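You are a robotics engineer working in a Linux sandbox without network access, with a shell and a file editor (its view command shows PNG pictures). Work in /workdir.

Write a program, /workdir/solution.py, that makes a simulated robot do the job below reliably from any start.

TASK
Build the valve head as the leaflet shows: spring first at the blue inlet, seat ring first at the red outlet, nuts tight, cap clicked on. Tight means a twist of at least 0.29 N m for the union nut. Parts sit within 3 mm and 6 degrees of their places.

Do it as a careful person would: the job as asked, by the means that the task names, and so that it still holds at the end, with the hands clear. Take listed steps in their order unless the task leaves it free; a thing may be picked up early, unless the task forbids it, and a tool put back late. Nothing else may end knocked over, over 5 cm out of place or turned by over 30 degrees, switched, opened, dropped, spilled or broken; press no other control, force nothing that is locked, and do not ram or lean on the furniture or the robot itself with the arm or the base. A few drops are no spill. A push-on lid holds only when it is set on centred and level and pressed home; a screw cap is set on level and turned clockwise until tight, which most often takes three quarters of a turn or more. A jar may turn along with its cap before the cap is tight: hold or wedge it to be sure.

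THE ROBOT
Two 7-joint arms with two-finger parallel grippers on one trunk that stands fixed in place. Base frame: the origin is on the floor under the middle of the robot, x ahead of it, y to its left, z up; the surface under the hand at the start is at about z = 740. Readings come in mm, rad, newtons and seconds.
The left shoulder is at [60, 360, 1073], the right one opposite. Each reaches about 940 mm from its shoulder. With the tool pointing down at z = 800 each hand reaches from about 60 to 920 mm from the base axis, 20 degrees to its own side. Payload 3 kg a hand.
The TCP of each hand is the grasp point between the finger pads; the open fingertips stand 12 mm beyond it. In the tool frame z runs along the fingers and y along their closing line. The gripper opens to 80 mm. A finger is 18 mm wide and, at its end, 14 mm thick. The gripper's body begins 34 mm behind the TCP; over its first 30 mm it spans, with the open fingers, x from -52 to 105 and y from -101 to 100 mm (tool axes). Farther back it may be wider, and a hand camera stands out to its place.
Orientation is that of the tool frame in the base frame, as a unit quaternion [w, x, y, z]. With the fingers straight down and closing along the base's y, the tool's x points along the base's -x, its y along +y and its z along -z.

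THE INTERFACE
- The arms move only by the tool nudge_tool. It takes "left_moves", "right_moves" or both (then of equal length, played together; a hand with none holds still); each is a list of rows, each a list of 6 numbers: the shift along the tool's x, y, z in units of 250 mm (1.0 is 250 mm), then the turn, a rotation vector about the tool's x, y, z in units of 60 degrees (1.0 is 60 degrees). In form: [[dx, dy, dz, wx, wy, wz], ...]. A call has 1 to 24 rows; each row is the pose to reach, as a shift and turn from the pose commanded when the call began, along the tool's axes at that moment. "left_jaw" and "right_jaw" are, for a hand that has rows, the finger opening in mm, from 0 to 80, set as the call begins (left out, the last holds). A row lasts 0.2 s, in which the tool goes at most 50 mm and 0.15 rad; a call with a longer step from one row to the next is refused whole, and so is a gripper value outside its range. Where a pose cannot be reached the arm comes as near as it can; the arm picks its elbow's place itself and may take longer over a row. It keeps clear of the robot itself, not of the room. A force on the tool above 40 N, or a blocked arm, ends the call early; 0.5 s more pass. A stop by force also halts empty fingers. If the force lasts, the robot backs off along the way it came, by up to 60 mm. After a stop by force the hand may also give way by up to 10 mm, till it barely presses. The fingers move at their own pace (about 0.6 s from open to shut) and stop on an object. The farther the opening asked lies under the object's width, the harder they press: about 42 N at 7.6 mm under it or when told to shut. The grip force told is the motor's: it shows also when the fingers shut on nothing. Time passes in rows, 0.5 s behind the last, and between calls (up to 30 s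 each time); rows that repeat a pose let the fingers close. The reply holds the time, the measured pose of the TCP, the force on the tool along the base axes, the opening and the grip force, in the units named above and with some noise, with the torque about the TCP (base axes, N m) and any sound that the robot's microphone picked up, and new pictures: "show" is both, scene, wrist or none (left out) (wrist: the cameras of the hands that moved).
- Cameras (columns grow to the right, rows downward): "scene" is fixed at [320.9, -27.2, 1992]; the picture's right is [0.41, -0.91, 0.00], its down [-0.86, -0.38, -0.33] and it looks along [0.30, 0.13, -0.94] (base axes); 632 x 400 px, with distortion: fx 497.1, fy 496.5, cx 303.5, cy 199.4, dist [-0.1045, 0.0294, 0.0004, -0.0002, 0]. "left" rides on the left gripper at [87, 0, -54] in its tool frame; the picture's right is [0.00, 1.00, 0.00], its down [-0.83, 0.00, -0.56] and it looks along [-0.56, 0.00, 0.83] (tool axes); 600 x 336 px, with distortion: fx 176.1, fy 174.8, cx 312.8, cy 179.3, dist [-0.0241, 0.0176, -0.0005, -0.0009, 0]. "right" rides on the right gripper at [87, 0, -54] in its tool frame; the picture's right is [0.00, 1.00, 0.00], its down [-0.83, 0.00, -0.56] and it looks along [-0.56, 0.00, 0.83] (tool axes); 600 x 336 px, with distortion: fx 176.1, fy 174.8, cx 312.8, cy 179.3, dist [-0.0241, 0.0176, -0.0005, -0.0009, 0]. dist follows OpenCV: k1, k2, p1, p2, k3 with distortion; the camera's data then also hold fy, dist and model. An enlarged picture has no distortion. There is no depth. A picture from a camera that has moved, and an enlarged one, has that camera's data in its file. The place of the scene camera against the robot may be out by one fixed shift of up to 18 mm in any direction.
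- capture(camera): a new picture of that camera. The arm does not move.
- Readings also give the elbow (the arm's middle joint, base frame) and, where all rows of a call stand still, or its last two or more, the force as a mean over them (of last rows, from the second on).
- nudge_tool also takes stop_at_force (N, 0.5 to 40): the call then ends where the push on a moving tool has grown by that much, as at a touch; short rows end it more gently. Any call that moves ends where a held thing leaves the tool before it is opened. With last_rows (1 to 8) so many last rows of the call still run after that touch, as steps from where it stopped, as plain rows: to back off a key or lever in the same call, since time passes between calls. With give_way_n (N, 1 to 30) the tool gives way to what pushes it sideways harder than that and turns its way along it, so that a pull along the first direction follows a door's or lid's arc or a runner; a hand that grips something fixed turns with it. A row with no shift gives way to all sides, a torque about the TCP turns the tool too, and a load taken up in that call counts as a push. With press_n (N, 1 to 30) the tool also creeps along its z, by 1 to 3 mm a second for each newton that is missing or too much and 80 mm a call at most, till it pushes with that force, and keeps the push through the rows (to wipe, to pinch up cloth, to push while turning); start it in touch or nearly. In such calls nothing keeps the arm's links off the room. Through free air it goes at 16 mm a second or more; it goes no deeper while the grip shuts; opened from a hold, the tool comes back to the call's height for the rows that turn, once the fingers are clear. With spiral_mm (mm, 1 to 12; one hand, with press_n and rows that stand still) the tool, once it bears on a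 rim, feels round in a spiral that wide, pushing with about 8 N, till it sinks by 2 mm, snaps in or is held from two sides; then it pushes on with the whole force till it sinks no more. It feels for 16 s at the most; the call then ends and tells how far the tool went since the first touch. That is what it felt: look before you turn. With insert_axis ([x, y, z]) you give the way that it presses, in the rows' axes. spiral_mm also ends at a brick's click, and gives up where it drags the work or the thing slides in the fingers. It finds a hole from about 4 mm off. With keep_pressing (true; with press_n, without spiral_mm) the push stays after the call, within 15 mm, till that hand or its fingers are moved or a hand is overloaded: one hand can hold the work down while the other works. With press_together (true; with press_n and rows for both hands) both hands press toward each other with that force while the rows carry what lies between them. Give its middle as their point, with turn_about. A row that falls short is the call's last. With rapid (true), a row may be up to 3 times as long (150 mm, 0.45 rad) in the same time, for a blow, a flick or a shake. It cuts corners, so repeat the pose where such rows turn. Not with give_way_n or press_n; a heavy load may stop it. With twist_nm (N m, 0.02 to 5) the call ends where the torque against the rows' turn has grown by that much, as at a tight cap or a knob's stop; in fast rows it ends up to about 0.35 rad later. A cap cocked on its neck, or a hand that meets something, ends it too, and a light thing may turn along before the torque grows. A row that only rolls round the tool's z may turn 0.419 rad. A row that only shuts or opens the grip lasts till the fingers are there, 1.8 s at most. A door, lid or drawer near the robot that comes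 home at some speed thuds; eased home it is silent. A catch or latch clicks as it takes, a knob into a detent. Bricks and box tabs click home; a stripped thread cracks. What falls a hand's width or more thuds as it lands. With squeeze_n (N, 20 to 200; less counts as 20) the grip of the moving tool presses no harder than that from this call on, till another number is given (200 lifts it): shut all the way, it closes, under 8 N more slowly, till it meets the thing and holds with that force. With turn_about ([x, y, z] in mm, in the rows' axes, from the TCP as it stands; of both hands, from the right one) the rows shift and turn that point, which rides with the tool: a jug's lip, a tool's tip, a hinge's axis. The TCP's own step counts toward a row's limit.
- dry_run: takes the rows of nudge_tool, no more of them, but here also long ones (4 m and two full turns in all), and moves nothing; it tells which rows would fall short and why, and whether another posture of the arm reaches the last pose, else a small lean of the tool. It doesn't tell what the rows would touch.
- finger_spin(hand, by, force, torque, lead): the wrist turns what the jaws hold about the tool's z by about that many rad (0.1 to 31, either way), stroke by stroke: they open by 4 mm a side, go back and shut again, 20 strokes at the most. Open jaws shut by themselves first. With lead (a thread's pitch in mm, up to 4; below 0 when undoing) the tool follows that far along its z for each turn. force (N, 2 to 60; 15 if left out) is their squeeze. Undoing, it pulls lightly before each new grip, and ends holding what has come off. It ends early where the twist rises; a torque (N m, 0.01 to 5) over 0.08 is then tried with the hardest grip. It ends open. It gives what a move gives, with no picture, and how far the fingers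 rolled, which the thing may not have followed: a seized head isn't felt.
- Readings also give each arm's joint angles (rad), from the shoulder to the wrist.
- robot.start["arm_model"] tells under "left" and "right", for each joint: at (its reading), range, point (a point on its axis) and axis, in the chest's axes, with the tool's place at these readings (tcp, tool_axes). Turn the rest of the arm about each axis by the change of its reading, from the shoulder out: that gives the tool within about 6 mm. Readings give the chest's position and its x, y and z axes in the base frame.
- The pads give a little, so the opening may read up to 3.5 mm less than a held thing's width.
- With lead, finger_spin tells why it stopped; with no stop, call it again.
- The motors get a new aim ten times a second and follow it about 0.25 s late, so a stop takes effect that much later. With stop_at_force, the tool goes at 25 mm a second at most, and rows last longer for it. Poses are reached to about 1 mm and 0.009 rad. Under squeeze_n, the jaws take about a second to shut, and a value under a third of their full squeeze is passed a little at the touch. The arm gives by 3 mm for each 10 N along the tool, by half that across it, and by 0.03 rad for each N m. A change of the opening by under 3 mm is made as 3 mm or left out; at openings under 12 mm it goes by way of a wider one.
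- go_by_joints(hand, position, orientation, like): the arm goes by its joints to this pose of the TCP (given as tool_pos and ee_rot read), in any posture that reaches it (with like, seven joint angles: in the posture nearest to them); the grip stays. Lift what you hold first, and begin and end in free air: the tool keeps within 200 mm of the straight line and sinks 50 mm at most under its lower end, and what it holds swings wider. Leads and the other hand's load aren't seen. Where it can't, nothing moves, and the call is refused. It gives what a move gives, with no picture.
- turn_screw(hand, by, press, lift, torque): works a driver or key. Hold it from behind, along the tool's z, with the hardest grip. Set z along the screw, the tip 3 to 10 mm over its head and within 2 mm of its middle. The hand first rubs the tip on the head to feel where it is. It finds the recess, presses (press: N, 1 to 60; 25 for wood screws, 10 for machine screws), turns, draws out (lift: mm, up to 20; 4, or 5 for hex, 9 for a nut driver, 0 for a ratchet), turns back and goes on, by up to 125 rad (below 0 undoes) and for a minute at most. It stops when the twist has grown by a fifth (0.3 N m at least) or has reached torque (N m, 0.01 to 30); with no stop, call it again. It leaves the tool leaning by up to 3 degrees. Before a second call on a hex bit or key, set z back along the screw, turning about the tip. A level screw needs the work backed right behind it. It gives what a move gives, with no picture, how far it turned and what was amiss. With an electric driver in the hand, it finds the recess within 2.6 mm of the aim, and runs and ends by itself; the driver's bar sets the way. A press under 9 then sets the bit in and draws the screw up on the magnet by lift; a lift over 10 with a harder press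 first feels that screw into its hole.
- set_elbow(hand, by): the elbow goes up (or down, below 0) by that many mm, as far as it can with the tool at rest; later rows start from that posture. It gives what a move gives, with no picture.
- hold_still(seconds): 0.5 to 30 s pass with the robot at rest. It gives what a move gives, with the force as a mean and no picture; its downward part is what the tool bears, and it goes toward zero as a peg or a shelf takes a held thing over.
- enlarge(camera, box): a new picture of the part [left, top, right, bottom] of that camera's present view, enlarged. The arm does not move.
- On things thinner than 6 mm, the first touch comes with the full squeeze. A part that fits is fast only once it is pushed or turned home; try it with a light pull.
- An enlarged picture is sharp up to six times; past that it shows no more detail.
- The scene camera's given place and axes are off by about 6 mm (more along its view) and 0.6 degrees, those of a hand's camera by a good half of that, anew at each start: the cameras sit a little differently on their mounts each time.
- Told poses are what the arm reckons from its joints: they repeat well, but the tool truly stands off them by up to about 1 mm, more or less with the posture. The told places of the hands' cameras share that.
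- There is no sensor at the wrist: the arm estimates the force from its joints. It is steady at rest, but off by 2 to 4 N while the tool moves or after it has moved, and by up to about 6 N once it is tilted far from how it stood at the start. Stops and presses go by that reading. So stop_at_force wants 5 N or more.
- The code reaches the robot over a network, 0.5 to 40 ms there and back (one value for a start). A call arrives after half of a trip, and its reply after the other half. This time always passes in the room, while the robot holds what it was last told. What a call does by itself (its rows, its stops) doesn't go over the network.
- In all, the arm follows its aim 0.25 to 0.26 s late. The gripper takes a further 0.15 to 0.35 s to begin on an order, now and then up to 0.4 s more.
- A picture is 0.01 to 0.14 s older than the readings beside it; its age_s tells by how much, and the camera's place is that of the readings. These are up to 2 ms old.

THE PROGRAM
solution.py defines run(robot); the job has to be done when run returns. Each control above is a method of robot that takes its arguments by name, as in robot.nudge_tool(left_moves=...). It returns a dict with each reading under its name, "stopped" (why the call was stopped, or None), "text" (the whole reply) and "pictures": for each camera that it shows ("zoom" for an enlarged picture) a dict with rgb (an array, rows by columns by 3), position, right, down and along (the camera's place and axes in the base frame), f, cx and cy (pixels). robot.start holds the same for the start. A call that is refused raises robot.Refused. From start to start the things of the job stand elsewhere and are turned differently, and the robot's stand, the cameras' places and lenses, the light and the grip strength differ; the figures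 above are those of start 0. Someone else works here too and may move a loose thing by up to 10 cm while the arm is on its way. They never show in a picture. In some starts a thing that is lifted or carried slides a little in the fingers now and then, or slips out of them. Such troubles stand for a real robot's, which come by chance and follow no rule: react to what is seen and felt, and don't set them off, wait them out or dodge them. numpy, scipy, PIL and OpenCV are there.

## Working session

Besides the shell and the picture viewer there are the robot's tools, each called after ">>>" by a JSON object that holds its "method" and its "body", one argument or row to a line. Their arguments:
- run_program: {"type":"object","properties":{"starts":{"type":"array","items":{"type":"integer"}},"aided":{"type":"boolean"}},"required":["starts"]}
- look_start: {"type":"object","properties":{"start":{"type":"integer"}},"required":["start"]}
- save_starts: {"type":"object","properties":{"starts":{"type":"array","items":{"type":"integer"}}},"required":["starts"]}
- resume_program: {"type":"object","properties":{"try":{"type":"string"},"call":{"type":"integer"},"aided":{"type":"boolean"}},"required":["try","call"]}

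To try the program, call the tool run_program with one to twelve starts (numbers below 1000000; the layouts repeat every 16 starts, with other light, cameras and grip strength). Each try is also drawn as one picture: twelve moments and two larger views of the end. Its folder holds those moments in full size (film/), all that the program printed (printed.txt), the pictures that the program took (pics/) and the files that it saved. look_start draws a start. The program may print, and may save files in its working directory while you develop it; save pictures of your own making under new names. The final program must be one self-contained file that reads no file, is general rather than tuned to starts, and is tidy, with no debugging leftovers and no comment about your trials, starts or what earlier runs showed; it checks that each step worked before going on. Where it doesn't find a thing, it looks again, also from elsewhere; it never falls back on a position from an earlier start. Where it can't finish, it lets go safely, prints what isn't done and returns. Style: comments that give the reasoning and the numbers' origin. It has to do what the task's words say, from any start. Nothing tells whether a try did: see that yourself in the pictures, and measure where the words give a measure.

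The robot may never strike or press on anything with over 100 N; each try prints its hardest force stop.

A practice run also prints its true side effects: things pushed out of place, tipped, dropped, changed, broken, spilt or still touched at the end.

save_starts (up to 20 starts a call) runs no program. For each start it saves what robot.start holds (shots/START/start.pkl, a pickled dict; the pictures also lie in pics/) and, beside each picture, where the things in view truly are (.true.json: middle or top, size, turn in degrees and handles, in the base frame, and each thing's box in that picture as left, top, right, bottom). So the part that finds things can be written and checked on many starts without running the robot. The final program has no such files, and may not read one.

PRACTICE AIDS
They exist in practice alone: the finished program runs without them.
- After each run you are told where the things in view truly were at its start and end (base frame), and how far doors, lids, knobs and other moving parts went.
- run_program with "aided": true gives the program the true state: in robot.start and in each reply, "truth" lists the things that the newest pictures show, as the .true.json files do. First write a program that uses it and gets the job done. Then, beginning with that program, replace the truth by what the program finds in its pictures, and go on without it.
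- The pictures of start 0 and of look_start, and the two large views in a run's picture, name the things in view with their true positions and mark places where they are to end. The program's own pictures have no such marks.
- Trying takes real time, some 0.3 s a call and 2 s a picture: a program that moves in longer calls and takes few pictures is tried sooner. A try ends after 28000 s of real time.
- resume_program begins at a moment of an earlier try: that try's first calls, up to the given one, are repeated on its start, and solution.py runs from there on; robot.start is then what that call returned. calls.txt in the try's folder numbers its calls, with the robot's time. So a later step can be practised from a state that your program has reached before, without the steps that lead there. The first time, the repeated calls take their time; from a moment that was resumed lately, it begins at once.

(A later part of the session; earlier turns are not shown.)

```bash
cd /workdir; wc -l src/*.py; cat mk.sh; cat src/d_job.py
```

```text
  434 src/a_vision.py
  226 src/b_robot.py
  165 src/c_bench.py
  695 src/d_job.py
   92 src/z_debug.py
 1612 total
#!/bin/bash
# dev build: with the debug wrapper (and an experiment file, if given); "final": without
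cd /workdir; if [ "$1" = final ]; then cat src/[a-y]_*.py > solution.py; else cat src/[a-z]_*.py $1 > solution.py; fi; python -m py_compile solution.py && wc -l solution.py


# ---------------------------------------------------------------- the job

# The leaflet's steps, each with the height of the fitted part's middle over the bench (the port's
# floor and the parts' heights added up). The outlet's nut goes on before the inlet's.
Step = collections.namedtuple("Step", "shape colour height")
STEPS = [Step(*step) for step in (
    (SPRING, "blue", 24.5), (RING, "red", 20), (BALL, "blue", 41), (BALL, "red", 33), (RING, "blue", 53),
    (SPRING, "red", 49), (GASKET, "blue", 62), (GASKET, "red", 62), (TAIL, "blue", 86.5), (NOZZLE, "red", 91),
    (NUT, "red", 67), (NUT, "blue", 67), (CAP, "red", 113))]

# tips: the fingertips' height over the part's foot; width: what the gripper reads on it; sink: how
# far the foot goes into the port (the cap: over the nozzle) before it is let go; slack: by how
# much it may stop short of that. The fingers can't follow into a port, so small parts are held
# high up and sunk till the tips reach the rim. The flanges and the nut come to rest 2 mm in.
# A gasket is squashed to 24 mm to get a hold on it, and springs back as it drops into its recess.
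Hold = collections.namedtuple("Hold", "tips width sink slack")
HOLDS = {SPRING: Hold(11, 28.5, 10, 3), RING: Hold(8, 28.5, 8, 2.5), BALL: Hold(7, 20.5, 7, 3),
         GASKET: Hold(0, 24, 0, 2), TAIL: Hold(22, 19.8, 3, 3.8), NOZZLE: Hold(14, 18.2, 3, 3.8),
         NUT: Hold(11, 53, 2.5, 4), CAP: Hold(6, 18.2, 12, 4)}

Grip = collections.namedtuple("Grip", "hand at axes gap")
PITCHES = 0, 10, -10, 15, -15, 20, -20, 25, -25, 32, -32, -40, -48      # a leaning hand reaches farther
# What the fingertips sweep as they close on a gasket from 45 mm to 24, from the point between them.
STROKE = np.array(list(itertools.product(np.linspace(-9, 9, 13), np.r_[-36.5:-12:11j, 12:36.5:11j], [0])))


class Job:
    def __init__(self, robot):
        self.rig, self.bench = Rig(robot), Bench()
        self.hands = Hand(self.rig, "left"), Hand(self.rig, "right")
        self.hand = None            # the one at work; the other is parked
        self.main = self.hands[0]   # the one that reaches both ports
        self.steps = list(STEPS)    # those still to do
        self.ready = False          # whether the load sits in the fingers as the port needs it
        self.delivered = False      # whether this step's part may be in the port by now
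        self.looks = 0              # how many surveys have been made
        self.bad_grips = []         # those that have failed in this step
        self.clearance = 10         # kept under the hand and its load on the way

    # ------------------------------------------------------------ getting about

    def use(self, hand):
        """Park the other arm beside the trunk, and bring this one over the bench."""
        if hand is not self.hand:
            self.park(self.hands[hand is self.hands[0]])
            self.hand = hand
            hand.sweep([(self.lookout(hand), DOWN)] * 2)
            if hand.mat is None:
                view = hand.look(level(hand.at) + UP * self.bench.top, 150)
                hand.mat = np.median(tint(view.rgb)[..., :2], axis=(0, 1))

    def lookout(self, hand):
        """A place over the near half of the bench, higher than anything that stands there."""
        return np.array([520.0, 160.0 * hand.sign, self.bench.top + 280])

    def park(self, hand):
        if hand is self.hand:
            self.travel(self.lookout(hand), DOWN)
        hand.sweep([(np.array([400.0, 340.0 * hand.sign - 40, self.bench.top + 300]), DOWN)])

    def travel(self, at, axes, jaw=None):
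        """Go there with room to spare all round, ending higher if need be.

        Someone may have moved a loose part by 100 mm since it was seen, so the hand keeps over
        it that far round. Where it would swing into a leaflet or a wall, it draws back before it turns.
        """
        hand, heights = self.hand, self.bench.heights(12, astray=90)
        outline, start, end = hand.outline(jaw), hand.aim, (at, axes)
        back = [(p + 130 * unit(level(self.lookout(hand) - p)), r) for p, r in (start, end)]
        best = None
        for route in ([start, end], [start, back[0], end], [start, back[1], end], [start, *back, end]):
            poses = [start] + [pose for leg in zip(route, route[1:]) for pose in hand.line(*leg, 20, 7)]
            floor = np.array([p[2] + self.clearance + self.bench.overlap(heights, p, r, outline) for p, r in poses])
            cost = max(floor.max(), start[0][2], at[2], self.bench.top + 165) + 10 * len(route)
            if best is None or cost < best[0]:
                best = cost, poses, floor
        _, poses, floor = best
        last = max(at[2], floor[-1])
        floor = ndimage.maximum_filter1d(floor, 3)
        floor[[0, -1]] = np.maximum(floor[[0, -1]], [start[0][2], last])
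        if hand.load:
            floor = ndimage.grey_closing(floor, 7, mode="nearest")
        else:
            floor = np.maximum(floor, [p[2] for p, _ in poses])
            floor = np.minimum(np.maximum.accumulate(floor), np.maximum.accumulate(floor[::-1])[::-1])
        way = [(level(p) + UP * z, r) for (p, r), z in zip(poses, floor)]
        # The arm lags by a quarter of a second; repeated poses keep it from cutting the corners.
        arrived = ((floor[0] < start[0][2] + 2 or hand.move(*way[0], step=25))
                   and hand.sweep([*way[1:], way[-1], *[(level(at) + UP * last, axes)] * 2]))
        self.check_grip()
        if not arrived:
            self.clearance += 30
            raise Mishap("the arm was stopped on its way")
        if jaw is not None:
            hand.open(jaw)

    def view(self, target, axes, distance, slant, radius):
        self.travel(viewpoint(target, axes, distance, slant), axes)
        return self.hand.look(target, radius)

    # ------------------------------------------------------------ getting to know the bench

    def survey(self):
        """Overlapping pictures of all that this arm can reach, the last row leaning to see farther.
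        Each survey is taken from places a little aside from those of the one before."""
        views, aside = [], 25 * (toward(100 * self.looks) - EX)
        self.looks += 1
        for row, (x, pitch) in enumerate(((440, 0), (570, 0), (700, 0), (810, 22))):
            for y in (360 if row else 310, 160, -30)[::(-1) ** row]:
                target = np.array([x, y * self.hand.sign, self.bench.top]) + aside
                views.append(self.view(target, posture(0, pitch), 346, 15, 150))
        self.bench.surveys[self.hand] = views
        self.bench.chart()
        return views

    def take_stock(self, views):
        self.bench.take_stock(views, [step.shape for step in self.steps])

    def begin(self):
        """Find the body, calibrate the camera on it, touch it for its height, and list the parts."""
        bench = self.bench
        for hand in self.hands:
            self.use(hand)
            views = self.survey()
            if bench.find_body(views):
                break
        else:
            raise Mishap("the valve body is nowhere to be seen")
        port, sights = self.sight_port()
        self.calibrate(port, sights, 4.0)
        self.touch(port)
        self.calibrate(port, sights, 0.15)
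        for view in views:
            view.correct(hand.mount)
        bench.chart()
        bench.find_body(views)
        self.take_stock(views)
        self.main = next((hand for hand in self.hands if all(
            hand.reaches(stack[0].at + 45 * UP, posture(0)) for stack in bench.stacks.values())), hand)

    def landmark(self, stack):
        """What shows best where a port is: its rim, or the nut that covers that."""
        return next((thing for thing in stack if thing.shape is NUT), stack[0])

    def sight_port(self):
        """Pictures of the nearer port from all sides, from near and far, and with the tool leaning."""
        hand = self.hand
        mark = min(map(self.landmark, self.bench.stacks.values()), key=lambda thing: norm(thing.at - hand.shoulder))
        sights = []
        for yaw, pitch, distance, slant in ((0, 0, 230, 20), (0, 0, 130, 8), (70, 0, 140, 35), (0, 20, 150, 25),
                                            (0, -20, 150, 42), (-70, 0, 140, 35), (0, 0, 140, 35)):
            axes = posture(heading(mark.at - hand.shoulder) + yaw, pitch)
            if hand.reaches(viewpoint(mark.top, axes, distance, slant), axes):
                sights.append(self.view(mark.top, axes, distance, slant, 42))
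        return mark, sights

    def calibrate(self, mark, sights, height_doubt):
        """Find the camera's error on its mount that makes all the sights agree on the mark's top."""
        hand = self.hand
        for _ in range(2):
            seen = []
            for view in sights:
                view.correct(hand.mount)
                others, ray = self.bench.neighbours(mark), unit(mark.top - view.eye)
                match = refine(search(mark, [view], 14, others), [view], shifts(4 * ray), others)
                if match.score > 0.45:
                    seen.append((view, (match.top - view.eye) @ view.axes))
            if len(seen) < 4:
                raise Mishap("the port doesn't show well enough to calibrate the camera")

            def errors(x):
                # Doubts: the mount as told; a sight 0.25 mm across the ray and 1 mm along it.
                errors = [x[:3] / 3.5, x[3:6] / 0.35, [(x[8] - mark.top[2]) / height_doubt]]
                for view, own in seen:
                    view.correct(x[:6])
                    error = (x[6:] - view.eye) @ view.axes - own
                    errors.append((error - 0.75 * (error @ unit(own)) * unit(own)) / 0.25)
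                return np.concatenate(errors)

            x = least_squares(errors, np.r_[hand.mount, mark.top], loss="soft_l1", f_scale=2).x
            hand.mount, hand.calibrated = x[:6], True
            stack = next(stack for stack in self.bench.stacks.values() if mark in stack)
            self.bench.shift(stack, (x[6:] - mark.top) * [1, 1, height_doubt > 1])

    def touch(self, port):
        """Set both fingertips on the port's rim: a picture tells heights less well than that."""
        hand, axes = self.hand, self.hand.aim[1]
        self.travel(port.top + UP * (TIP + 10), axes, jaw=27)
        if hand.feel(port.top + UP * (TIP - 8), step=1.5, force=6):
            raise Mishap("the fingertips found no rim on the port")
        self.bench.top = hand.at[2] - TIP - PORT.height
        for stack in self.bench.stacks.values():
            stack[0].at[2] = self.bench.top + PORT.height / 2

    def employ(self, hand):
        """Take up work with that hand, calibrating its camera the first time."""
        self.use(hand)
        if not hand.calibrated:
            self.calibrate(*self.sight_port(), 0.15)

    def locate(self, shape):
        """The nearest part of that shape; if none is listed, look again, then with the other arm."""
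        for hand in (None, self.main, *self.hands[::-1], *self.hands[::-1]):
            if hand:
                self.employ(hand)
                self.take_stock(self.survey())
            listed = [thing for thing in self.bench.loose if thing.shape is shape]
            if listed:
                return min(listed, key=lambda thing: norm(thing.at - self.hand.at))
        raise Failure(f"no {shape.name} is to be seen")

    def forget(self, shape):
        """Strike the parts of that shape off the list, so that the bench is surveyed again."""
        self.bench.loose = [thing for thing in self.bench.loose if thing.shape is not shape]

    # ------------------------------------------------------------ picking up

    def grip_at(self, hand, thing, axes):
        """The grip with these axes, and a cost for what it lacks."""
        shape = thing.shape
        if shape is not GASKET:
            tip = thing.at + UP * (HOLDS[shape].tips - shape.height / 2)
            return Grip(hand, tip - TIP * axes[:, 2], axes, HOLDS[shape].width + 22), 0
        # A gasket is 4 mm thick, and pops out from under fingertips that take in less than 3 of them
        # on its lower side. Rails and cups stand in their way, so places a little aside are tried too.
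        aside = np.array(list(itertools.product(range(-7, 8), range(-4, 5, 2), [0])))
        tips = thing.at + aside @ axes.T
        swept = tips[:, None] + STROKE @ axes.T
        droop = shape.radius * abs(thing.axis @ axes[:, 1])
        depth = np.minimum((swept[..., 2] - self.bench.ground(swept, 1.2)).min(1) - 0.4, droop + 3)
        tips -= depth[:, None] * UP
        costs = (6 * np.maximum(droop + 2.5 - depth, 0) ** 2 + 1.5 * droop + 0.7 * abs(aside[:, 1])
                 + (((thing.at - tips) @ axes[:, 0]) / 4) ** 4)
        return Grip(hand, tips[costs.argmin()] - TIP * axes[:, 2], axes, 45), costs.min()

    def plan(self, thing):
        """The best grip: within reach, with room round the hand, and if it can be, ready to insert."""
        bench = self.bench
        solid = [bench.heights(margin, 0, thing) for margin in (2, 6, 10, 16)]
        unknown = bench.heights(6, 70, thing)
        options = []
        shares = (0, 0.6, 1) if thing.tilt > 3 else (0,)
        for hand, pitch, yaw, share in itertools.product(self.hands, PITCHES, range(-180, 180, 10), shares):
            # If the part leans, the closing line leans with it, as far as there is room for that.
            axes, y = posture(yaw, pitch), toward(yaw + 90)
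            axes = turn_onto(y, unit(y - share * thing.axis * (thing.axis @ y))) @ axes
            at = thing.at - 8 * axes[:, 2]
            if hand.reaches(at, axes) and hand.reaches(at + 70 * UP, axes):
                direct = pitch == share == 0 and hand is self.main and thing.tilt < 6
                cost = 8 * (not direct) + 0.2 * angle(axes[:, 2], -UP) + 8 * (hand is not self.main) + 7 * (hand is not self.hand)
                cost += 0.012 * norm(turn_of(axes @ hand.axes.T)) + 0.006 * abs(hand.split(at, axes)[0])
                cost += 6 * sum(norm(turn_of(axes @ bad.axes.T)) < 25 for bad in self.bad_grips)
                options.append((cost, hand, axes))
        best = np.inf, None
        for cost, hand, axes in sorted(options, key=lambda option: option[0]):
            if cost >= best[0]:
                break
            grip, lack = self.grip_at(hand, thing, axes)
            outline = np.vstack([HULL, fingers(grip.gap)]) - UP
            met = [bench.overlap(heights, grip.at, axes, outline) > 0 for heights in (*solid, unknown)]
            eye = grip.at + 55 * UP + axes @ CAMERA
< truncated lines 274-410 >
...he main hand can take it from straight above."""
        hand, bench, shape = self.hand, self.bench, self.steps[0].shape
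        self.travel(hand.aim[0] + 15 * UP, hand.aim[1])
        self.check_load()
        upright = turn_onto(hand.held.axis, UP) @ hand.axes
        room = ndimage.distance_transform_edt((bench.heights(0) <= bench.top + 1) & ~bench.edge) * bench.CELL
        ports = np.mean([stack[0].at for stack in bench.stacks.values()], axis=0)
        # Nearer is better, but not at the cost of room for the fingers and, by the ports, the hand.
        costs = (bench.distance(hand.at) + 6 * np.maximum(55 - room, 0) + 6 * np.maximum(140 - bench.distance(ports), 0)
                 + 1e4 * ((bench.distance(self.main.shoulder) > 740) | (room < 30)))
        heights, outline = bench.heights(8, 0), np.vstack([HULL, fingers(60)])
        # Fingertips that reach past its foot come down on the mat first.
        rise = max(shape.height / 2, ((hand.load.at - fingers(60)) @ upright[2]).max())
        for _ in range(60):
            spot = np.r_[bench.places.reshape(-1, 2)[costs.argmin()], bench.top]
            costs[bench.distance(spot) < 20] = np.inf
            for yaw in sorted(range(-170, 181, 10), key=abs):
                axes = turn(UP * yaw) @ upright
                at = spot + rise * UP - axes @ hand.load.at
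                if hand.reaches(at, axes) and bench.overlap(heights, at, axes, outline) < 1:
                    self.travel(at + 40 * UP, axes)
                    if not self.vacant(spot, shape.radius + 12):
                        costs[bench.distance(spot) < 60] = np.inf
                        break
                    hand.feel(at + 6 * UP, step=5)
                    hand.feel(at - 0.5 * UP, step=3, force=6)
                    self.check_grip()
                    self.release()
                    bench.loose.append(Thing(shape, spot + UP * shape.height / 2))
                    return
        raise Mishap("there is no free place on the mat")

    def vacant(self, spot, radius):
        """Whether a fresh picture shows bare mat round the spot."""
        view = self.hand.look(spot, radius + 10)
        points = np.vstack([spot + circle(r, 0, 30)[0] for r in np.arange(3, radius, 4)])
        points = points[view.unhidden(points, [self.hand.held])]
        return len(points) == 0 or view.sample(view.paint("mat"), points[None]).mean() > 0.8

    def release(self):
        hand = self.hand
        gap = 46 if hand.load.shape is OVAL else hand.gap + 9
        hand.load = None
        hand.open(gap)
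        hand.move(hand.aim[0] + 14 * UP, step=5)

    # ------------------------------------------------------------ fitting

    def window(self, colour):
        """The yaws, clockwise, at which the gripper's bar stays 30 degrees clear of the other port:
        if they are within reach, those with the camera on the side away from it."""
        port, other = (self.bench.stacks[c][0].at for c in sorted(self.bench.stacks, key=lambda c: c != colour))
        return max(([yaw for yaw in heading(other - port) + flip + np.arange(60, -61, -10)
                     if self.main.reaches(port + 50 * UP, posture(yaw))] for flip in (0, 180)),
                   key=lambda yaws: min(len(yaws), 11))

    def align(self, colour):
        """Put the port's place right from a picture, and return the point where the next part enters."""
        stack = self.bench.stacks[colour]
        mark = self.landmark(stack)
        view = self.hand.look(mark.top, 45)
        others = self.bench.neighbours(mark) + [self.hand.held] * bool(self.hand.load)
        match = refine(search(mark, [view], 14, others), [view], (), others)
        if match.score < 0.45:
            self.bench.find_body(self.survey())
            raise Mishap(f"the {colour} port is no longer where it was")
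        self.bench.shift(stack, match.at - mark.at)
        if not (self.hand.load and self.hand.load.shape is CAP):
            return stack[0].top
        nozzle = next(thing for thing in stack if thing.shape is NOZZLE)
        return refine(nozzle, [view], turns(EX, EY), [mark, self.hand.held]).top

    def insert(self, shape, colour):
        """Sink the load into the port; it is let go only if it went in."""
        hand, stack, yaws = self.hand, self.bench.stacks[colour], self.window(colour)
        axes = posture(yaws[0] if shape is NUT else yaws[len(yaws) // 2])
        highest = max(thing.top[2] for thing in stack)

        def tcp(foot):
            return foot - axes @ hand.load.foot

        def check():
            self.check_grip()
            self.check_load()
            if not self.ready:
                raise Mishap(f"the {shape.name} has slid in the fingers")

        self.travel(tcp(level(stack[0].at) + UP * max(stack[0].top[2] + 42, highest + 22)), axes)
        check()
        mouth = self.align(colour)
        above = tcp(level(mouth) + UP * (highest + 3))
        goal = tcp(mouth - UP * HOLDS[shape].sink)
        goal[2] = max(goal[2], stack[0].top[2] + TIP + 0.3)
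        hand.move(level(above) + UP * hand.aim[0][2], axes)
        if hand.feel(above, step=5):
            hand.settle(above, axes)
            check()
            self.delivered = True
            if shape is NUT and hand.feel(tcp(mouth + 3 * UP), step=3):
                hand.settle(tcp(mouth + 3 * UP), axes)
            # A chamfer may stop the first push while it draws the part to the middle.
            for _ in range(2):
                if hand.at[2] - goal[2] > 0.8:
                    hand.feel(level(hand.aim[0]) + UP * goal[2], step=2, force=6, trust=0)
        self.check_grip()
        if hand.at[2] - goal[2] > HOLDS[shape].slack:
            raise Mishap(f"the {shape.name} did not go into the {colour} port")
        if shape is GASKET:
            hand.settle(goal, axes)
        self.release()

    def screw(self, colour):
        """Run the nut down in strokes, then tighten it in small steps with the twist read at rest.

        The thread (2 mm pitch) runs freely for three turns, and the twist then grows by about
        0.045 N m a degree. The reading is off by up to 0.2 N m, so when it shows the nut tight,
        6 degrees more make sure of that. Bearing down keeps the body from turning along.
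        """
        hand, yaws, turned, slowly = self.hand, self.window(colour), 0.0, False
        # Any lower, and the gripper's bar would stand on the nozzle.
        at = self.bench.stacks[colour][0].top + UP * 19.6
        self.travel(at + 40 * UP, posture(yaws[0]), jaw=64)
        hand.feel(at)
        while turned < 5.5 * 360:
            yaw = yaws[0]
            hand.move(at, posture(yaw), jaw=64)
            hand.settle(at, posture(yaw), 0.6)
            hand.shut(60)
            if abs(hand.gap - HOLDS[NUT].width) > 2.5:
                raise Mishap(f"the fingers did not close on the {colour} nut")
            middle, tight = hand.aim[0], False
            while yaw > yaws[-1] + 1 and not tight:
                slowly |= turned + yaw - yaws[-1] > 2.75 * 360
                step = 10 if slowly else yaw - yaws[-1]
                yaw, turned = yaw - step, turned + step
                if slowly:
                    hand.move(middle - 4 * UP, posture(yaw), turn_step=3, trust=0)
                    if hand.read("torque")[2] > 0.35:
                        hand.move(middle - 4 * UP, posture(yaw - 6), turn_step=2, trust=0)
                        yaw, tight = yaw - 6, hand.read("torque")[2] > 0.35
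                elif not hand.move(middle - UP * step / 180, posture(yaw), trust=0, twist_nm=0.5):
                    slowly = True
                    break
            hand.move(hand.at, hand.axes, trust=0)      # ease off before the fingers open
            hand.open(64)
            if tight:
                hand.move(at + 40 * UP, step=10)
                return
        raise Mishap(f"the {colour} nut does not get tight")

    def click(self, cap):
        """Press the cap home with the shut fingertips; it takes about 11 N, and the arm gives 0.4 mm a newton."""
        hand, axes = self.hand, self.hand.aim[1]
        self.travel(cap.top + UP * (TIP + 12), axes)
        hand.shut(20)
        hand.feel(cap.top + UP * (TIP - 3), step=2, force=6)
        at = hand.at
        for depth in (7, 10, 13):
            if "snap" not in self.rig.heard:
                hand.move(at - UP * depth, step=1.5, trust=0)
        hand.move(at + UP * 15, step=4, trust=0)
        if "snap" not in self.rig.heard:
            raise Mishap("the cap did not click")

    def due(self, step):
        """The part where the leaflet wants it."""
        return Thing(step.shape, level(self.bench.stacks[step.colour][0].at) + UP * (self.bench.top + step.height))

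    def inspect(self, step, raised=(0,), turned=0):
        """The part as a picture shows it at its place, or by one of the `raised` heights over that.
        The port's place is put right from the same picture. Parts in the port are seen from above."""
        stack, yaws = self.bench.stacks[step.colour], self.window(step.colour)
        inside = self.due(step).top[2] < stack[0].top[2]
        poses = [(posture(yaws[len(yaws) // 2] + turned + more), 125, 4 if inside else 30)
                 for more in (0, 45, -45, 90, -90, 135, -135, 180)]
        target = stack[0].top if inside else self.due(step).at
        pose = next((p for p in poses if self.hand.reaches(viewpoint(target, *p), p[0])), poses[0])
        view = self.view(target, *pose, 38)
        if inside:
            port = refine(search(stack[0], [view], 4), [view])
            self.bench.shift(stack, (port.at - stack[0].at) * (port.score > 0.45))
        freedoms = [] if inside else shifts(2 * UP) + turns(3 * EX, 3 * EY)
        matches = [search(Thing(step.shape, self.due(step).at + UP * height), [view], 5, stack) for height in raised]
        return max((refine(match, [view], freedoms, stack) for match in matches),
                   key=lambda match: match.score - 0.004 * match.at[2])

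    def prod(self, step):
        """Push down a spring or ring that hangs in the bore, with one finger in and one outside.
        The finger widens toward its root, and fits down to 22 mm under the rim."""
        port, yaws = self.bench.stacks[step.colour][0], self.window(step.colour)
        axes = posture(yaws[len(yaws) // 2])
        over = port.top + 19.5 * axes[:, 1] + UP * (TIP + 5)
        self.travel(over + 10 * UP, axes, jaw=22)
        self.hand.settle(over, axes)
        self.hand.feel(level(over) + UP * (TIP + max(self.due(step).top[2], port.top[2] - 22)), step=3)
        self.hand.move(over, step=5)

    def centre(self, gasket, colour):
        """Push a gasket that rides on the rim into its recess, by closing to its width just over the rim."""
        hand, port = self.hand, self.bench.stacks[colour][0]
        at = port.top + UP * (TIP + 0.8)
        options = [posture(yaw) for yaw in range(-180, 180, 10) if hand.reaches(at, posture(yaw))]
        axes = max(options, key=lambda axes: abs(axes[:, 1] @ (gasket.at - port.at)))
        self.travel(at + 10 * UP, axes, jaw=56)
        hand.feel(at, step=2)
        hand.settle(at, axes)
        hand.open(34)
        hand.open(46)
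        hand.move(at + 14 * UP, step=5)

    def confirm(self, step):
        """See that the part lies in the port as it should, and help it there if it doesn't."""
        shape, colour, _ = step
        port = self.bench.stacks[colour][0]
        raised = {SPRING: (0, 10, 20, 30, 40), RING: (0, 10, 20, 30, 40), NUT: (0, 6)}.get(shape, (0,))
        raised = [height for height in raised if self.due(step).foot[2] + height < port.top[2] + 2 or not height]
        for turned in (0, 60, -60, 0):
            seen = self.inspect(step, raised, turned)
            off = seen.at - self.due(step).at
            if seen.score < 0.4:
                continue
            if shape in (SPRING, RING) and off[2] > 15:
                self.prod(step)
            elif shape is GASKET and norm(off) > 1.2:
                self.centre(seen, colour)
            elif shape.colour not in ("metal", "yellow") or (seen.tilt < 3 and norm(level(seen.foot - port.at)) < 2.2):
                return
        self.delivered = False
        if seen.score > 0.4 and shape in (TAIL, NOZZLE, NUT, CAP):
            self.bench.loose.append(seen)
            raise Mishap(f"the {shape.name} sits askew on the {colour} port")
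        if seen.score > 0.4:
            raise Failure(f"the {shape.name} is stuck in the {colour} port")
        self.forget(shape)
        raise Mishap(f"the {shape.name} is not in the {colour} port")

    def fit(self, step):
        """One step of the leaflet, with fresh attempts for as long as they may help."""
        shape, colour, _ = step
        self.bad_grips, self.rig.heard, self.clearance, self.delivered = [], "", 10, False
        for _ in range(16):
            try:
                if not (self.hand.load or self.delivered):
                    self.pick(shape)
                if self.hand.load:
                    self.delivered = False
                    if not self.ready:
                        self.set_down()
                        continue
                    self.insert(shape, colour)
                self.confirm(step)
                if shape is NUT:
                    self.screw(colour)
                    if self.inspect(step, (0, 6)).at[2] > self.due(step).at[2] + 3:
                        raise Failure(f"the {colour} nut has jammed on its way down")
                if shape is CAP:
                    self.click(self.due(step))
                    self.confirm(step)
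                self.bench.stacks[colour].append(self.due(step))
                return
            except Mishap as mishap:
                print(f"Trying again: {mishap}.")
        raise Failure(f"the {shape.name} could not be fitted to the {colour} port")

    def attempt(self, action, times):
        """Do that, trying again after a mishap; False if it never went well."""
        for _ in range(times):
            try:
                action()
                return True
            except Mishap as mishap:
                print(f"Trying again: {mishap}.")
        return False

    def withdraw(self):
        """Put down what is still held, and take the hand away."""
        if self.hand.load:
            self.set_down()
        self.park(self.hand)

    def run(self):
        try:
            if not self.attempt(self.begin, 3):
                raise Failure("the work could not be begun")
            while self.steps:
                self.fit(self.steps[0])
                self.steps.pop(0)
            print("The valve head is built.")
        except Failure as failure:
            print(f"Giving up: {failure}. Not done:",
                  ", ".join(f"{shape.name} at the {colour} port" for shape, colour, _ in self.steps))
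        self.attempt(self.withdraw, 3)


def run(robot):
    Job(robot).run()
```

```bash
cd /workdir; sed -n 270,412p src/d_job.py
```

```text
    def examine(self, thing):
        """Look at a loose part from close by and put its place right."""
        hand, shape, others = self.hand, thing.shape, self.bench.neighbours(thing)
        views = [hand.look(thing.at, shape.radius + 22)]
        if shape is GASKET:
            # It may lean on the rack, at a height that only a second look from the side can tell.
            leans = [0 * UP] + [18 * toward(a) for a in range(0, 360, 60)]
            match = max((search(Thing(shape, thing.at, turn(lean)), views, 14, others) for lean in leans),
                        key=lambda match: match.score)
            freedoms = turns(6 * EX, 6 * EY) + shifts(4 * unit(match.at - views[0].eye))
            match = refine(match, views, freedoms, others)
            if match.score > 0.45:
                at, axes = hand.aim
                poses = [(at - back * unit(level(at - hand.shoulder)), turn(UP * yaw) @ axes)
                         for back in (25, 45, 65) for yaw in (-50, 50)]
                self.travel(*next((pose for pose in poses if hand.reaches(*pose)), poses[-1]))
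                views.append(hand.look(match.at, shape.radius + 22))
                match = refine(match, views, freedoms, others)
                # Where that has it within 2 mm of resting on something, it does rest there.
                underside = match.placed(np.vstack([circle(r, -2, 48)[0] for r in (12.5, 15, 17.5)]))
                afloat = (underside[:, 2] - self.bench.ground(underside, 0)).min()
                if abs(afloat) < 2:
                    match.at[2] -= afloat
                    match = refine(match, views, turns(EX, EY), others)
        else:
            match = refine(search(thing, views, 14, others), views, (), others)
        if match.score < 0.45 or colour_share(match, views[0], others) < 0.4:
            self.forget(shape)
            raise Mishap(f"the {shape.name} is no longer where it was")
        thing.at, thing.axes = match.at, match.axes

    def pick(self, shape):
        thing = self.locate(shape)
        grip = self.plan(thing)
        for _ in range(3):
            self.employ(grip.hand)
            self.travel(grip.at + 55 * UP, grip.axes, jaw=grip.gap)
            self.examine(thing)
            before, grip = grip, self.plan(thing)
            if grip.hand is before.hand:
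                break
        hand, bench = self.hand, self.bench
        if shape is GASKET or norm(turn_of(grip.axes @ before.axes.T)) > 1 or norm(grip.at - before.at) > 8:
            # Look once more from this very posture, in which the arm's small errors cancel.
            self.travel(grip.at + 40 * UP, grip.axes, jaw=grip.gap)
            view = hand.look(thing.at, shape.radius + 22)
            match = refine(search(thing, [view], 4), [view])
            thing.at, thing.axes = match.at, match.axes
            if shape is GASKET and bench.ground(thing.at, 25) > bench.top:
                bench.rack = refine(bench.rack, [view], (), [thing])
            grip = self.grip_at(hand, thing, grip.axes)[0]
        self.bad_grips.append(grip)
        hand.move(level(grip.at) + UP * hand.aim[0][2], grip.axes)
        if hand.feel(grip.at + 10 * UP, step=5):
            hand.settle(grip.at + 10 * UP, grip.axes, 0.6 if shape is GASKET else 1.0)
            if hand.feel(grip.at, step=2, force=6) and shape is GASKET:
                hand.settle(grip.at, grip.axes, 0.5)
        if hand.at[2] - grip.at[2] > (1.9 if shape is GASKET else 3):
            self.forget(shape)
            raise Mishap(f"the fingers met something above the {shape.name}")
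        self.close_on(thing, grip)
        self.bad_grips.pop()

    def squash(self, grip):
        """Close on a gasket, which takes 3 N. If it takes more, a finger has met the rack: then try
        a little higher. With a cup or a rail's end in its hole, the gasket can't give at all, and
        gives suddenly once it is lifted off that; so it is drawn aside as it comes off, and let go."""
        hand = self.hand
        for _ in range(3):
            at = hand.at
            hand.play([hand.aim] * 2, trust=0, jaw=HOLDS[GASKET].width, squeeze_n=20)
            if hand.read("grip_force") < 6 and norm(hand.at - at) < 1.5:
                return
            if abs(hand.gap - 34.8) < 1:
                steps = ((0, 5), (0, 8), (12, 12), (30, 14), (40, 14))
                hand.play([(hand.aim[0] - back * EX + up * UP, grip.axes) for back, up in steps])
                hand.open(grip.gap)
                self.forget(GASKET)
                raise Mishap("the gasket had to be unhooked from the rack")
            hand.open(grip.gap)
            hand.settle(at + 0.9 * UP, grip.axes, 0.4)
        raise Mishap("the rack is in the way of the fingers")

    def close_on(self, thing, grip):
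        """Shut the fingers, and note how the part sits in them while its height is still known."""
        hand, shape, others = self.hand, thing.shape, self.bench.neighbours(thing)
        if shape is GASKET:
            self.squash(grip)
        else:
            hand.shut(20)
        if abs(hand.gap - HOLDS[shape].width) > 2.2 or hand.read("grip_force") < 1:
            hand.open(grip.gap)
            raise Mishap(f"the fingers did not close on the {shape.name} as they should")
        self.bench.loose.remove(thing)
        # The fingers centre it and square it up along their closing line.
        y = hand.axes[:, 1]
        at, axis = thing.at + y * ((hand.at - thing.at) @ y), unit(thing.axis - y * (thing.axis @ y))
        view = hand.look(at, shape.radius + 12)
        if shape is GASKET:
            held, freedoms = Thing(OVAL, at, np.c_[np.cross(y, axis), y, axis]), turns(5 * y)
        else:
            held, freedoms = Thing(shape, at, turn_onto(thing.axis, axis) @ thing.axes), ()
        hand.held = refine(search(held, [view], 3, others), [view], freedoms, others)
        hand.load_gap = hand.gap
        self.ready = hand is self.main and angle(hand.axes[:, 2], -UP) < 2 and hand.held.tilt < 6

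    def check_grip(self):
        hand = self.hand
        if hand.load and (hand.gap < hand.load_gap - 2.5 or hand.read("grip_force") < 0.8):
            hand.load = None
            self.forget(self.steps[0].shape)
            raise Mishap(f"the {self.steps[0].shape.name} slipped out of the fingers")

    def check_load(self):
        """See how the part sits in the fingers now. One picture can't tell a slide along the
        fingers from one across them, so a part that has slid is no longer ready for the port."""
        hand, held = self.hand, self.hand.held
        view = hand.look(held.at, held.shape.radius + 14)
        y = hand.axes[:, 1]
        plane = unit(np.cross(y, held.at - view.eye)), 0.3 * y
        freedoms = turns(5 * y) * (held.shape is not BALL)
        match = refine(search(held, [view], 7, plane=plane, spun=False), [view], freedoms, plane=plane)
        lean = angle(match.axis, -hand.axes[:, 2]) - 5 * (held.shape in (SPRING, OVAL))     # these show it less well
        if abs((match.at - held.at) @ plane[0]) > (3 if held.shape is BALL else 1.1) or lean > 3.5:
            hand.held, self.ready = match, False
        else:
            hand.held = Thing(held.shape, held.at + y * ((match.at - held.at) @ y) / 2, held.axes)

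    def set_down(self):
        """Stand the load upright on free mat, where the main hand can take it from straight above."""
        hand, bench, shape = self.hand, self.bench, self.steps[0].shape
        self.travel(hand.aim[0] + 15 * UP, hand.aim[1])
        self.check_load()
        upright = turn_onto(hand.held.axis, UP) @ hand.axes
        room = ndimage.distance_transform_edt((bench.heights(0) <= bench.top + 1) & ~bench.edge) * bench.CELL
        ports = np.mean([stack[0].at for stack in bench.stacks.values()], axis=0)
        # Nearer is better, but not at the cost of room for the fingers and, by the ports, the hand.
        costs = (bench.distance(hand.at) + 6 * np.maximum(55 - room, 0) + 6 * np.maximum(140 - bench.distance(ports), 0)
                 + 1e4 * ((bench.distance(self.main.shoulder) > 740) | (room < 30)))
        heights, outline = bench.heights(8, 0), np.vstack([HULL, fingers(60)])
        # Fingertips that reach past its foot come down on the mat first.
        rise = max(shape.height / 2, ((hand.load.at - fingers(60)) @ upright[2]).max())
```

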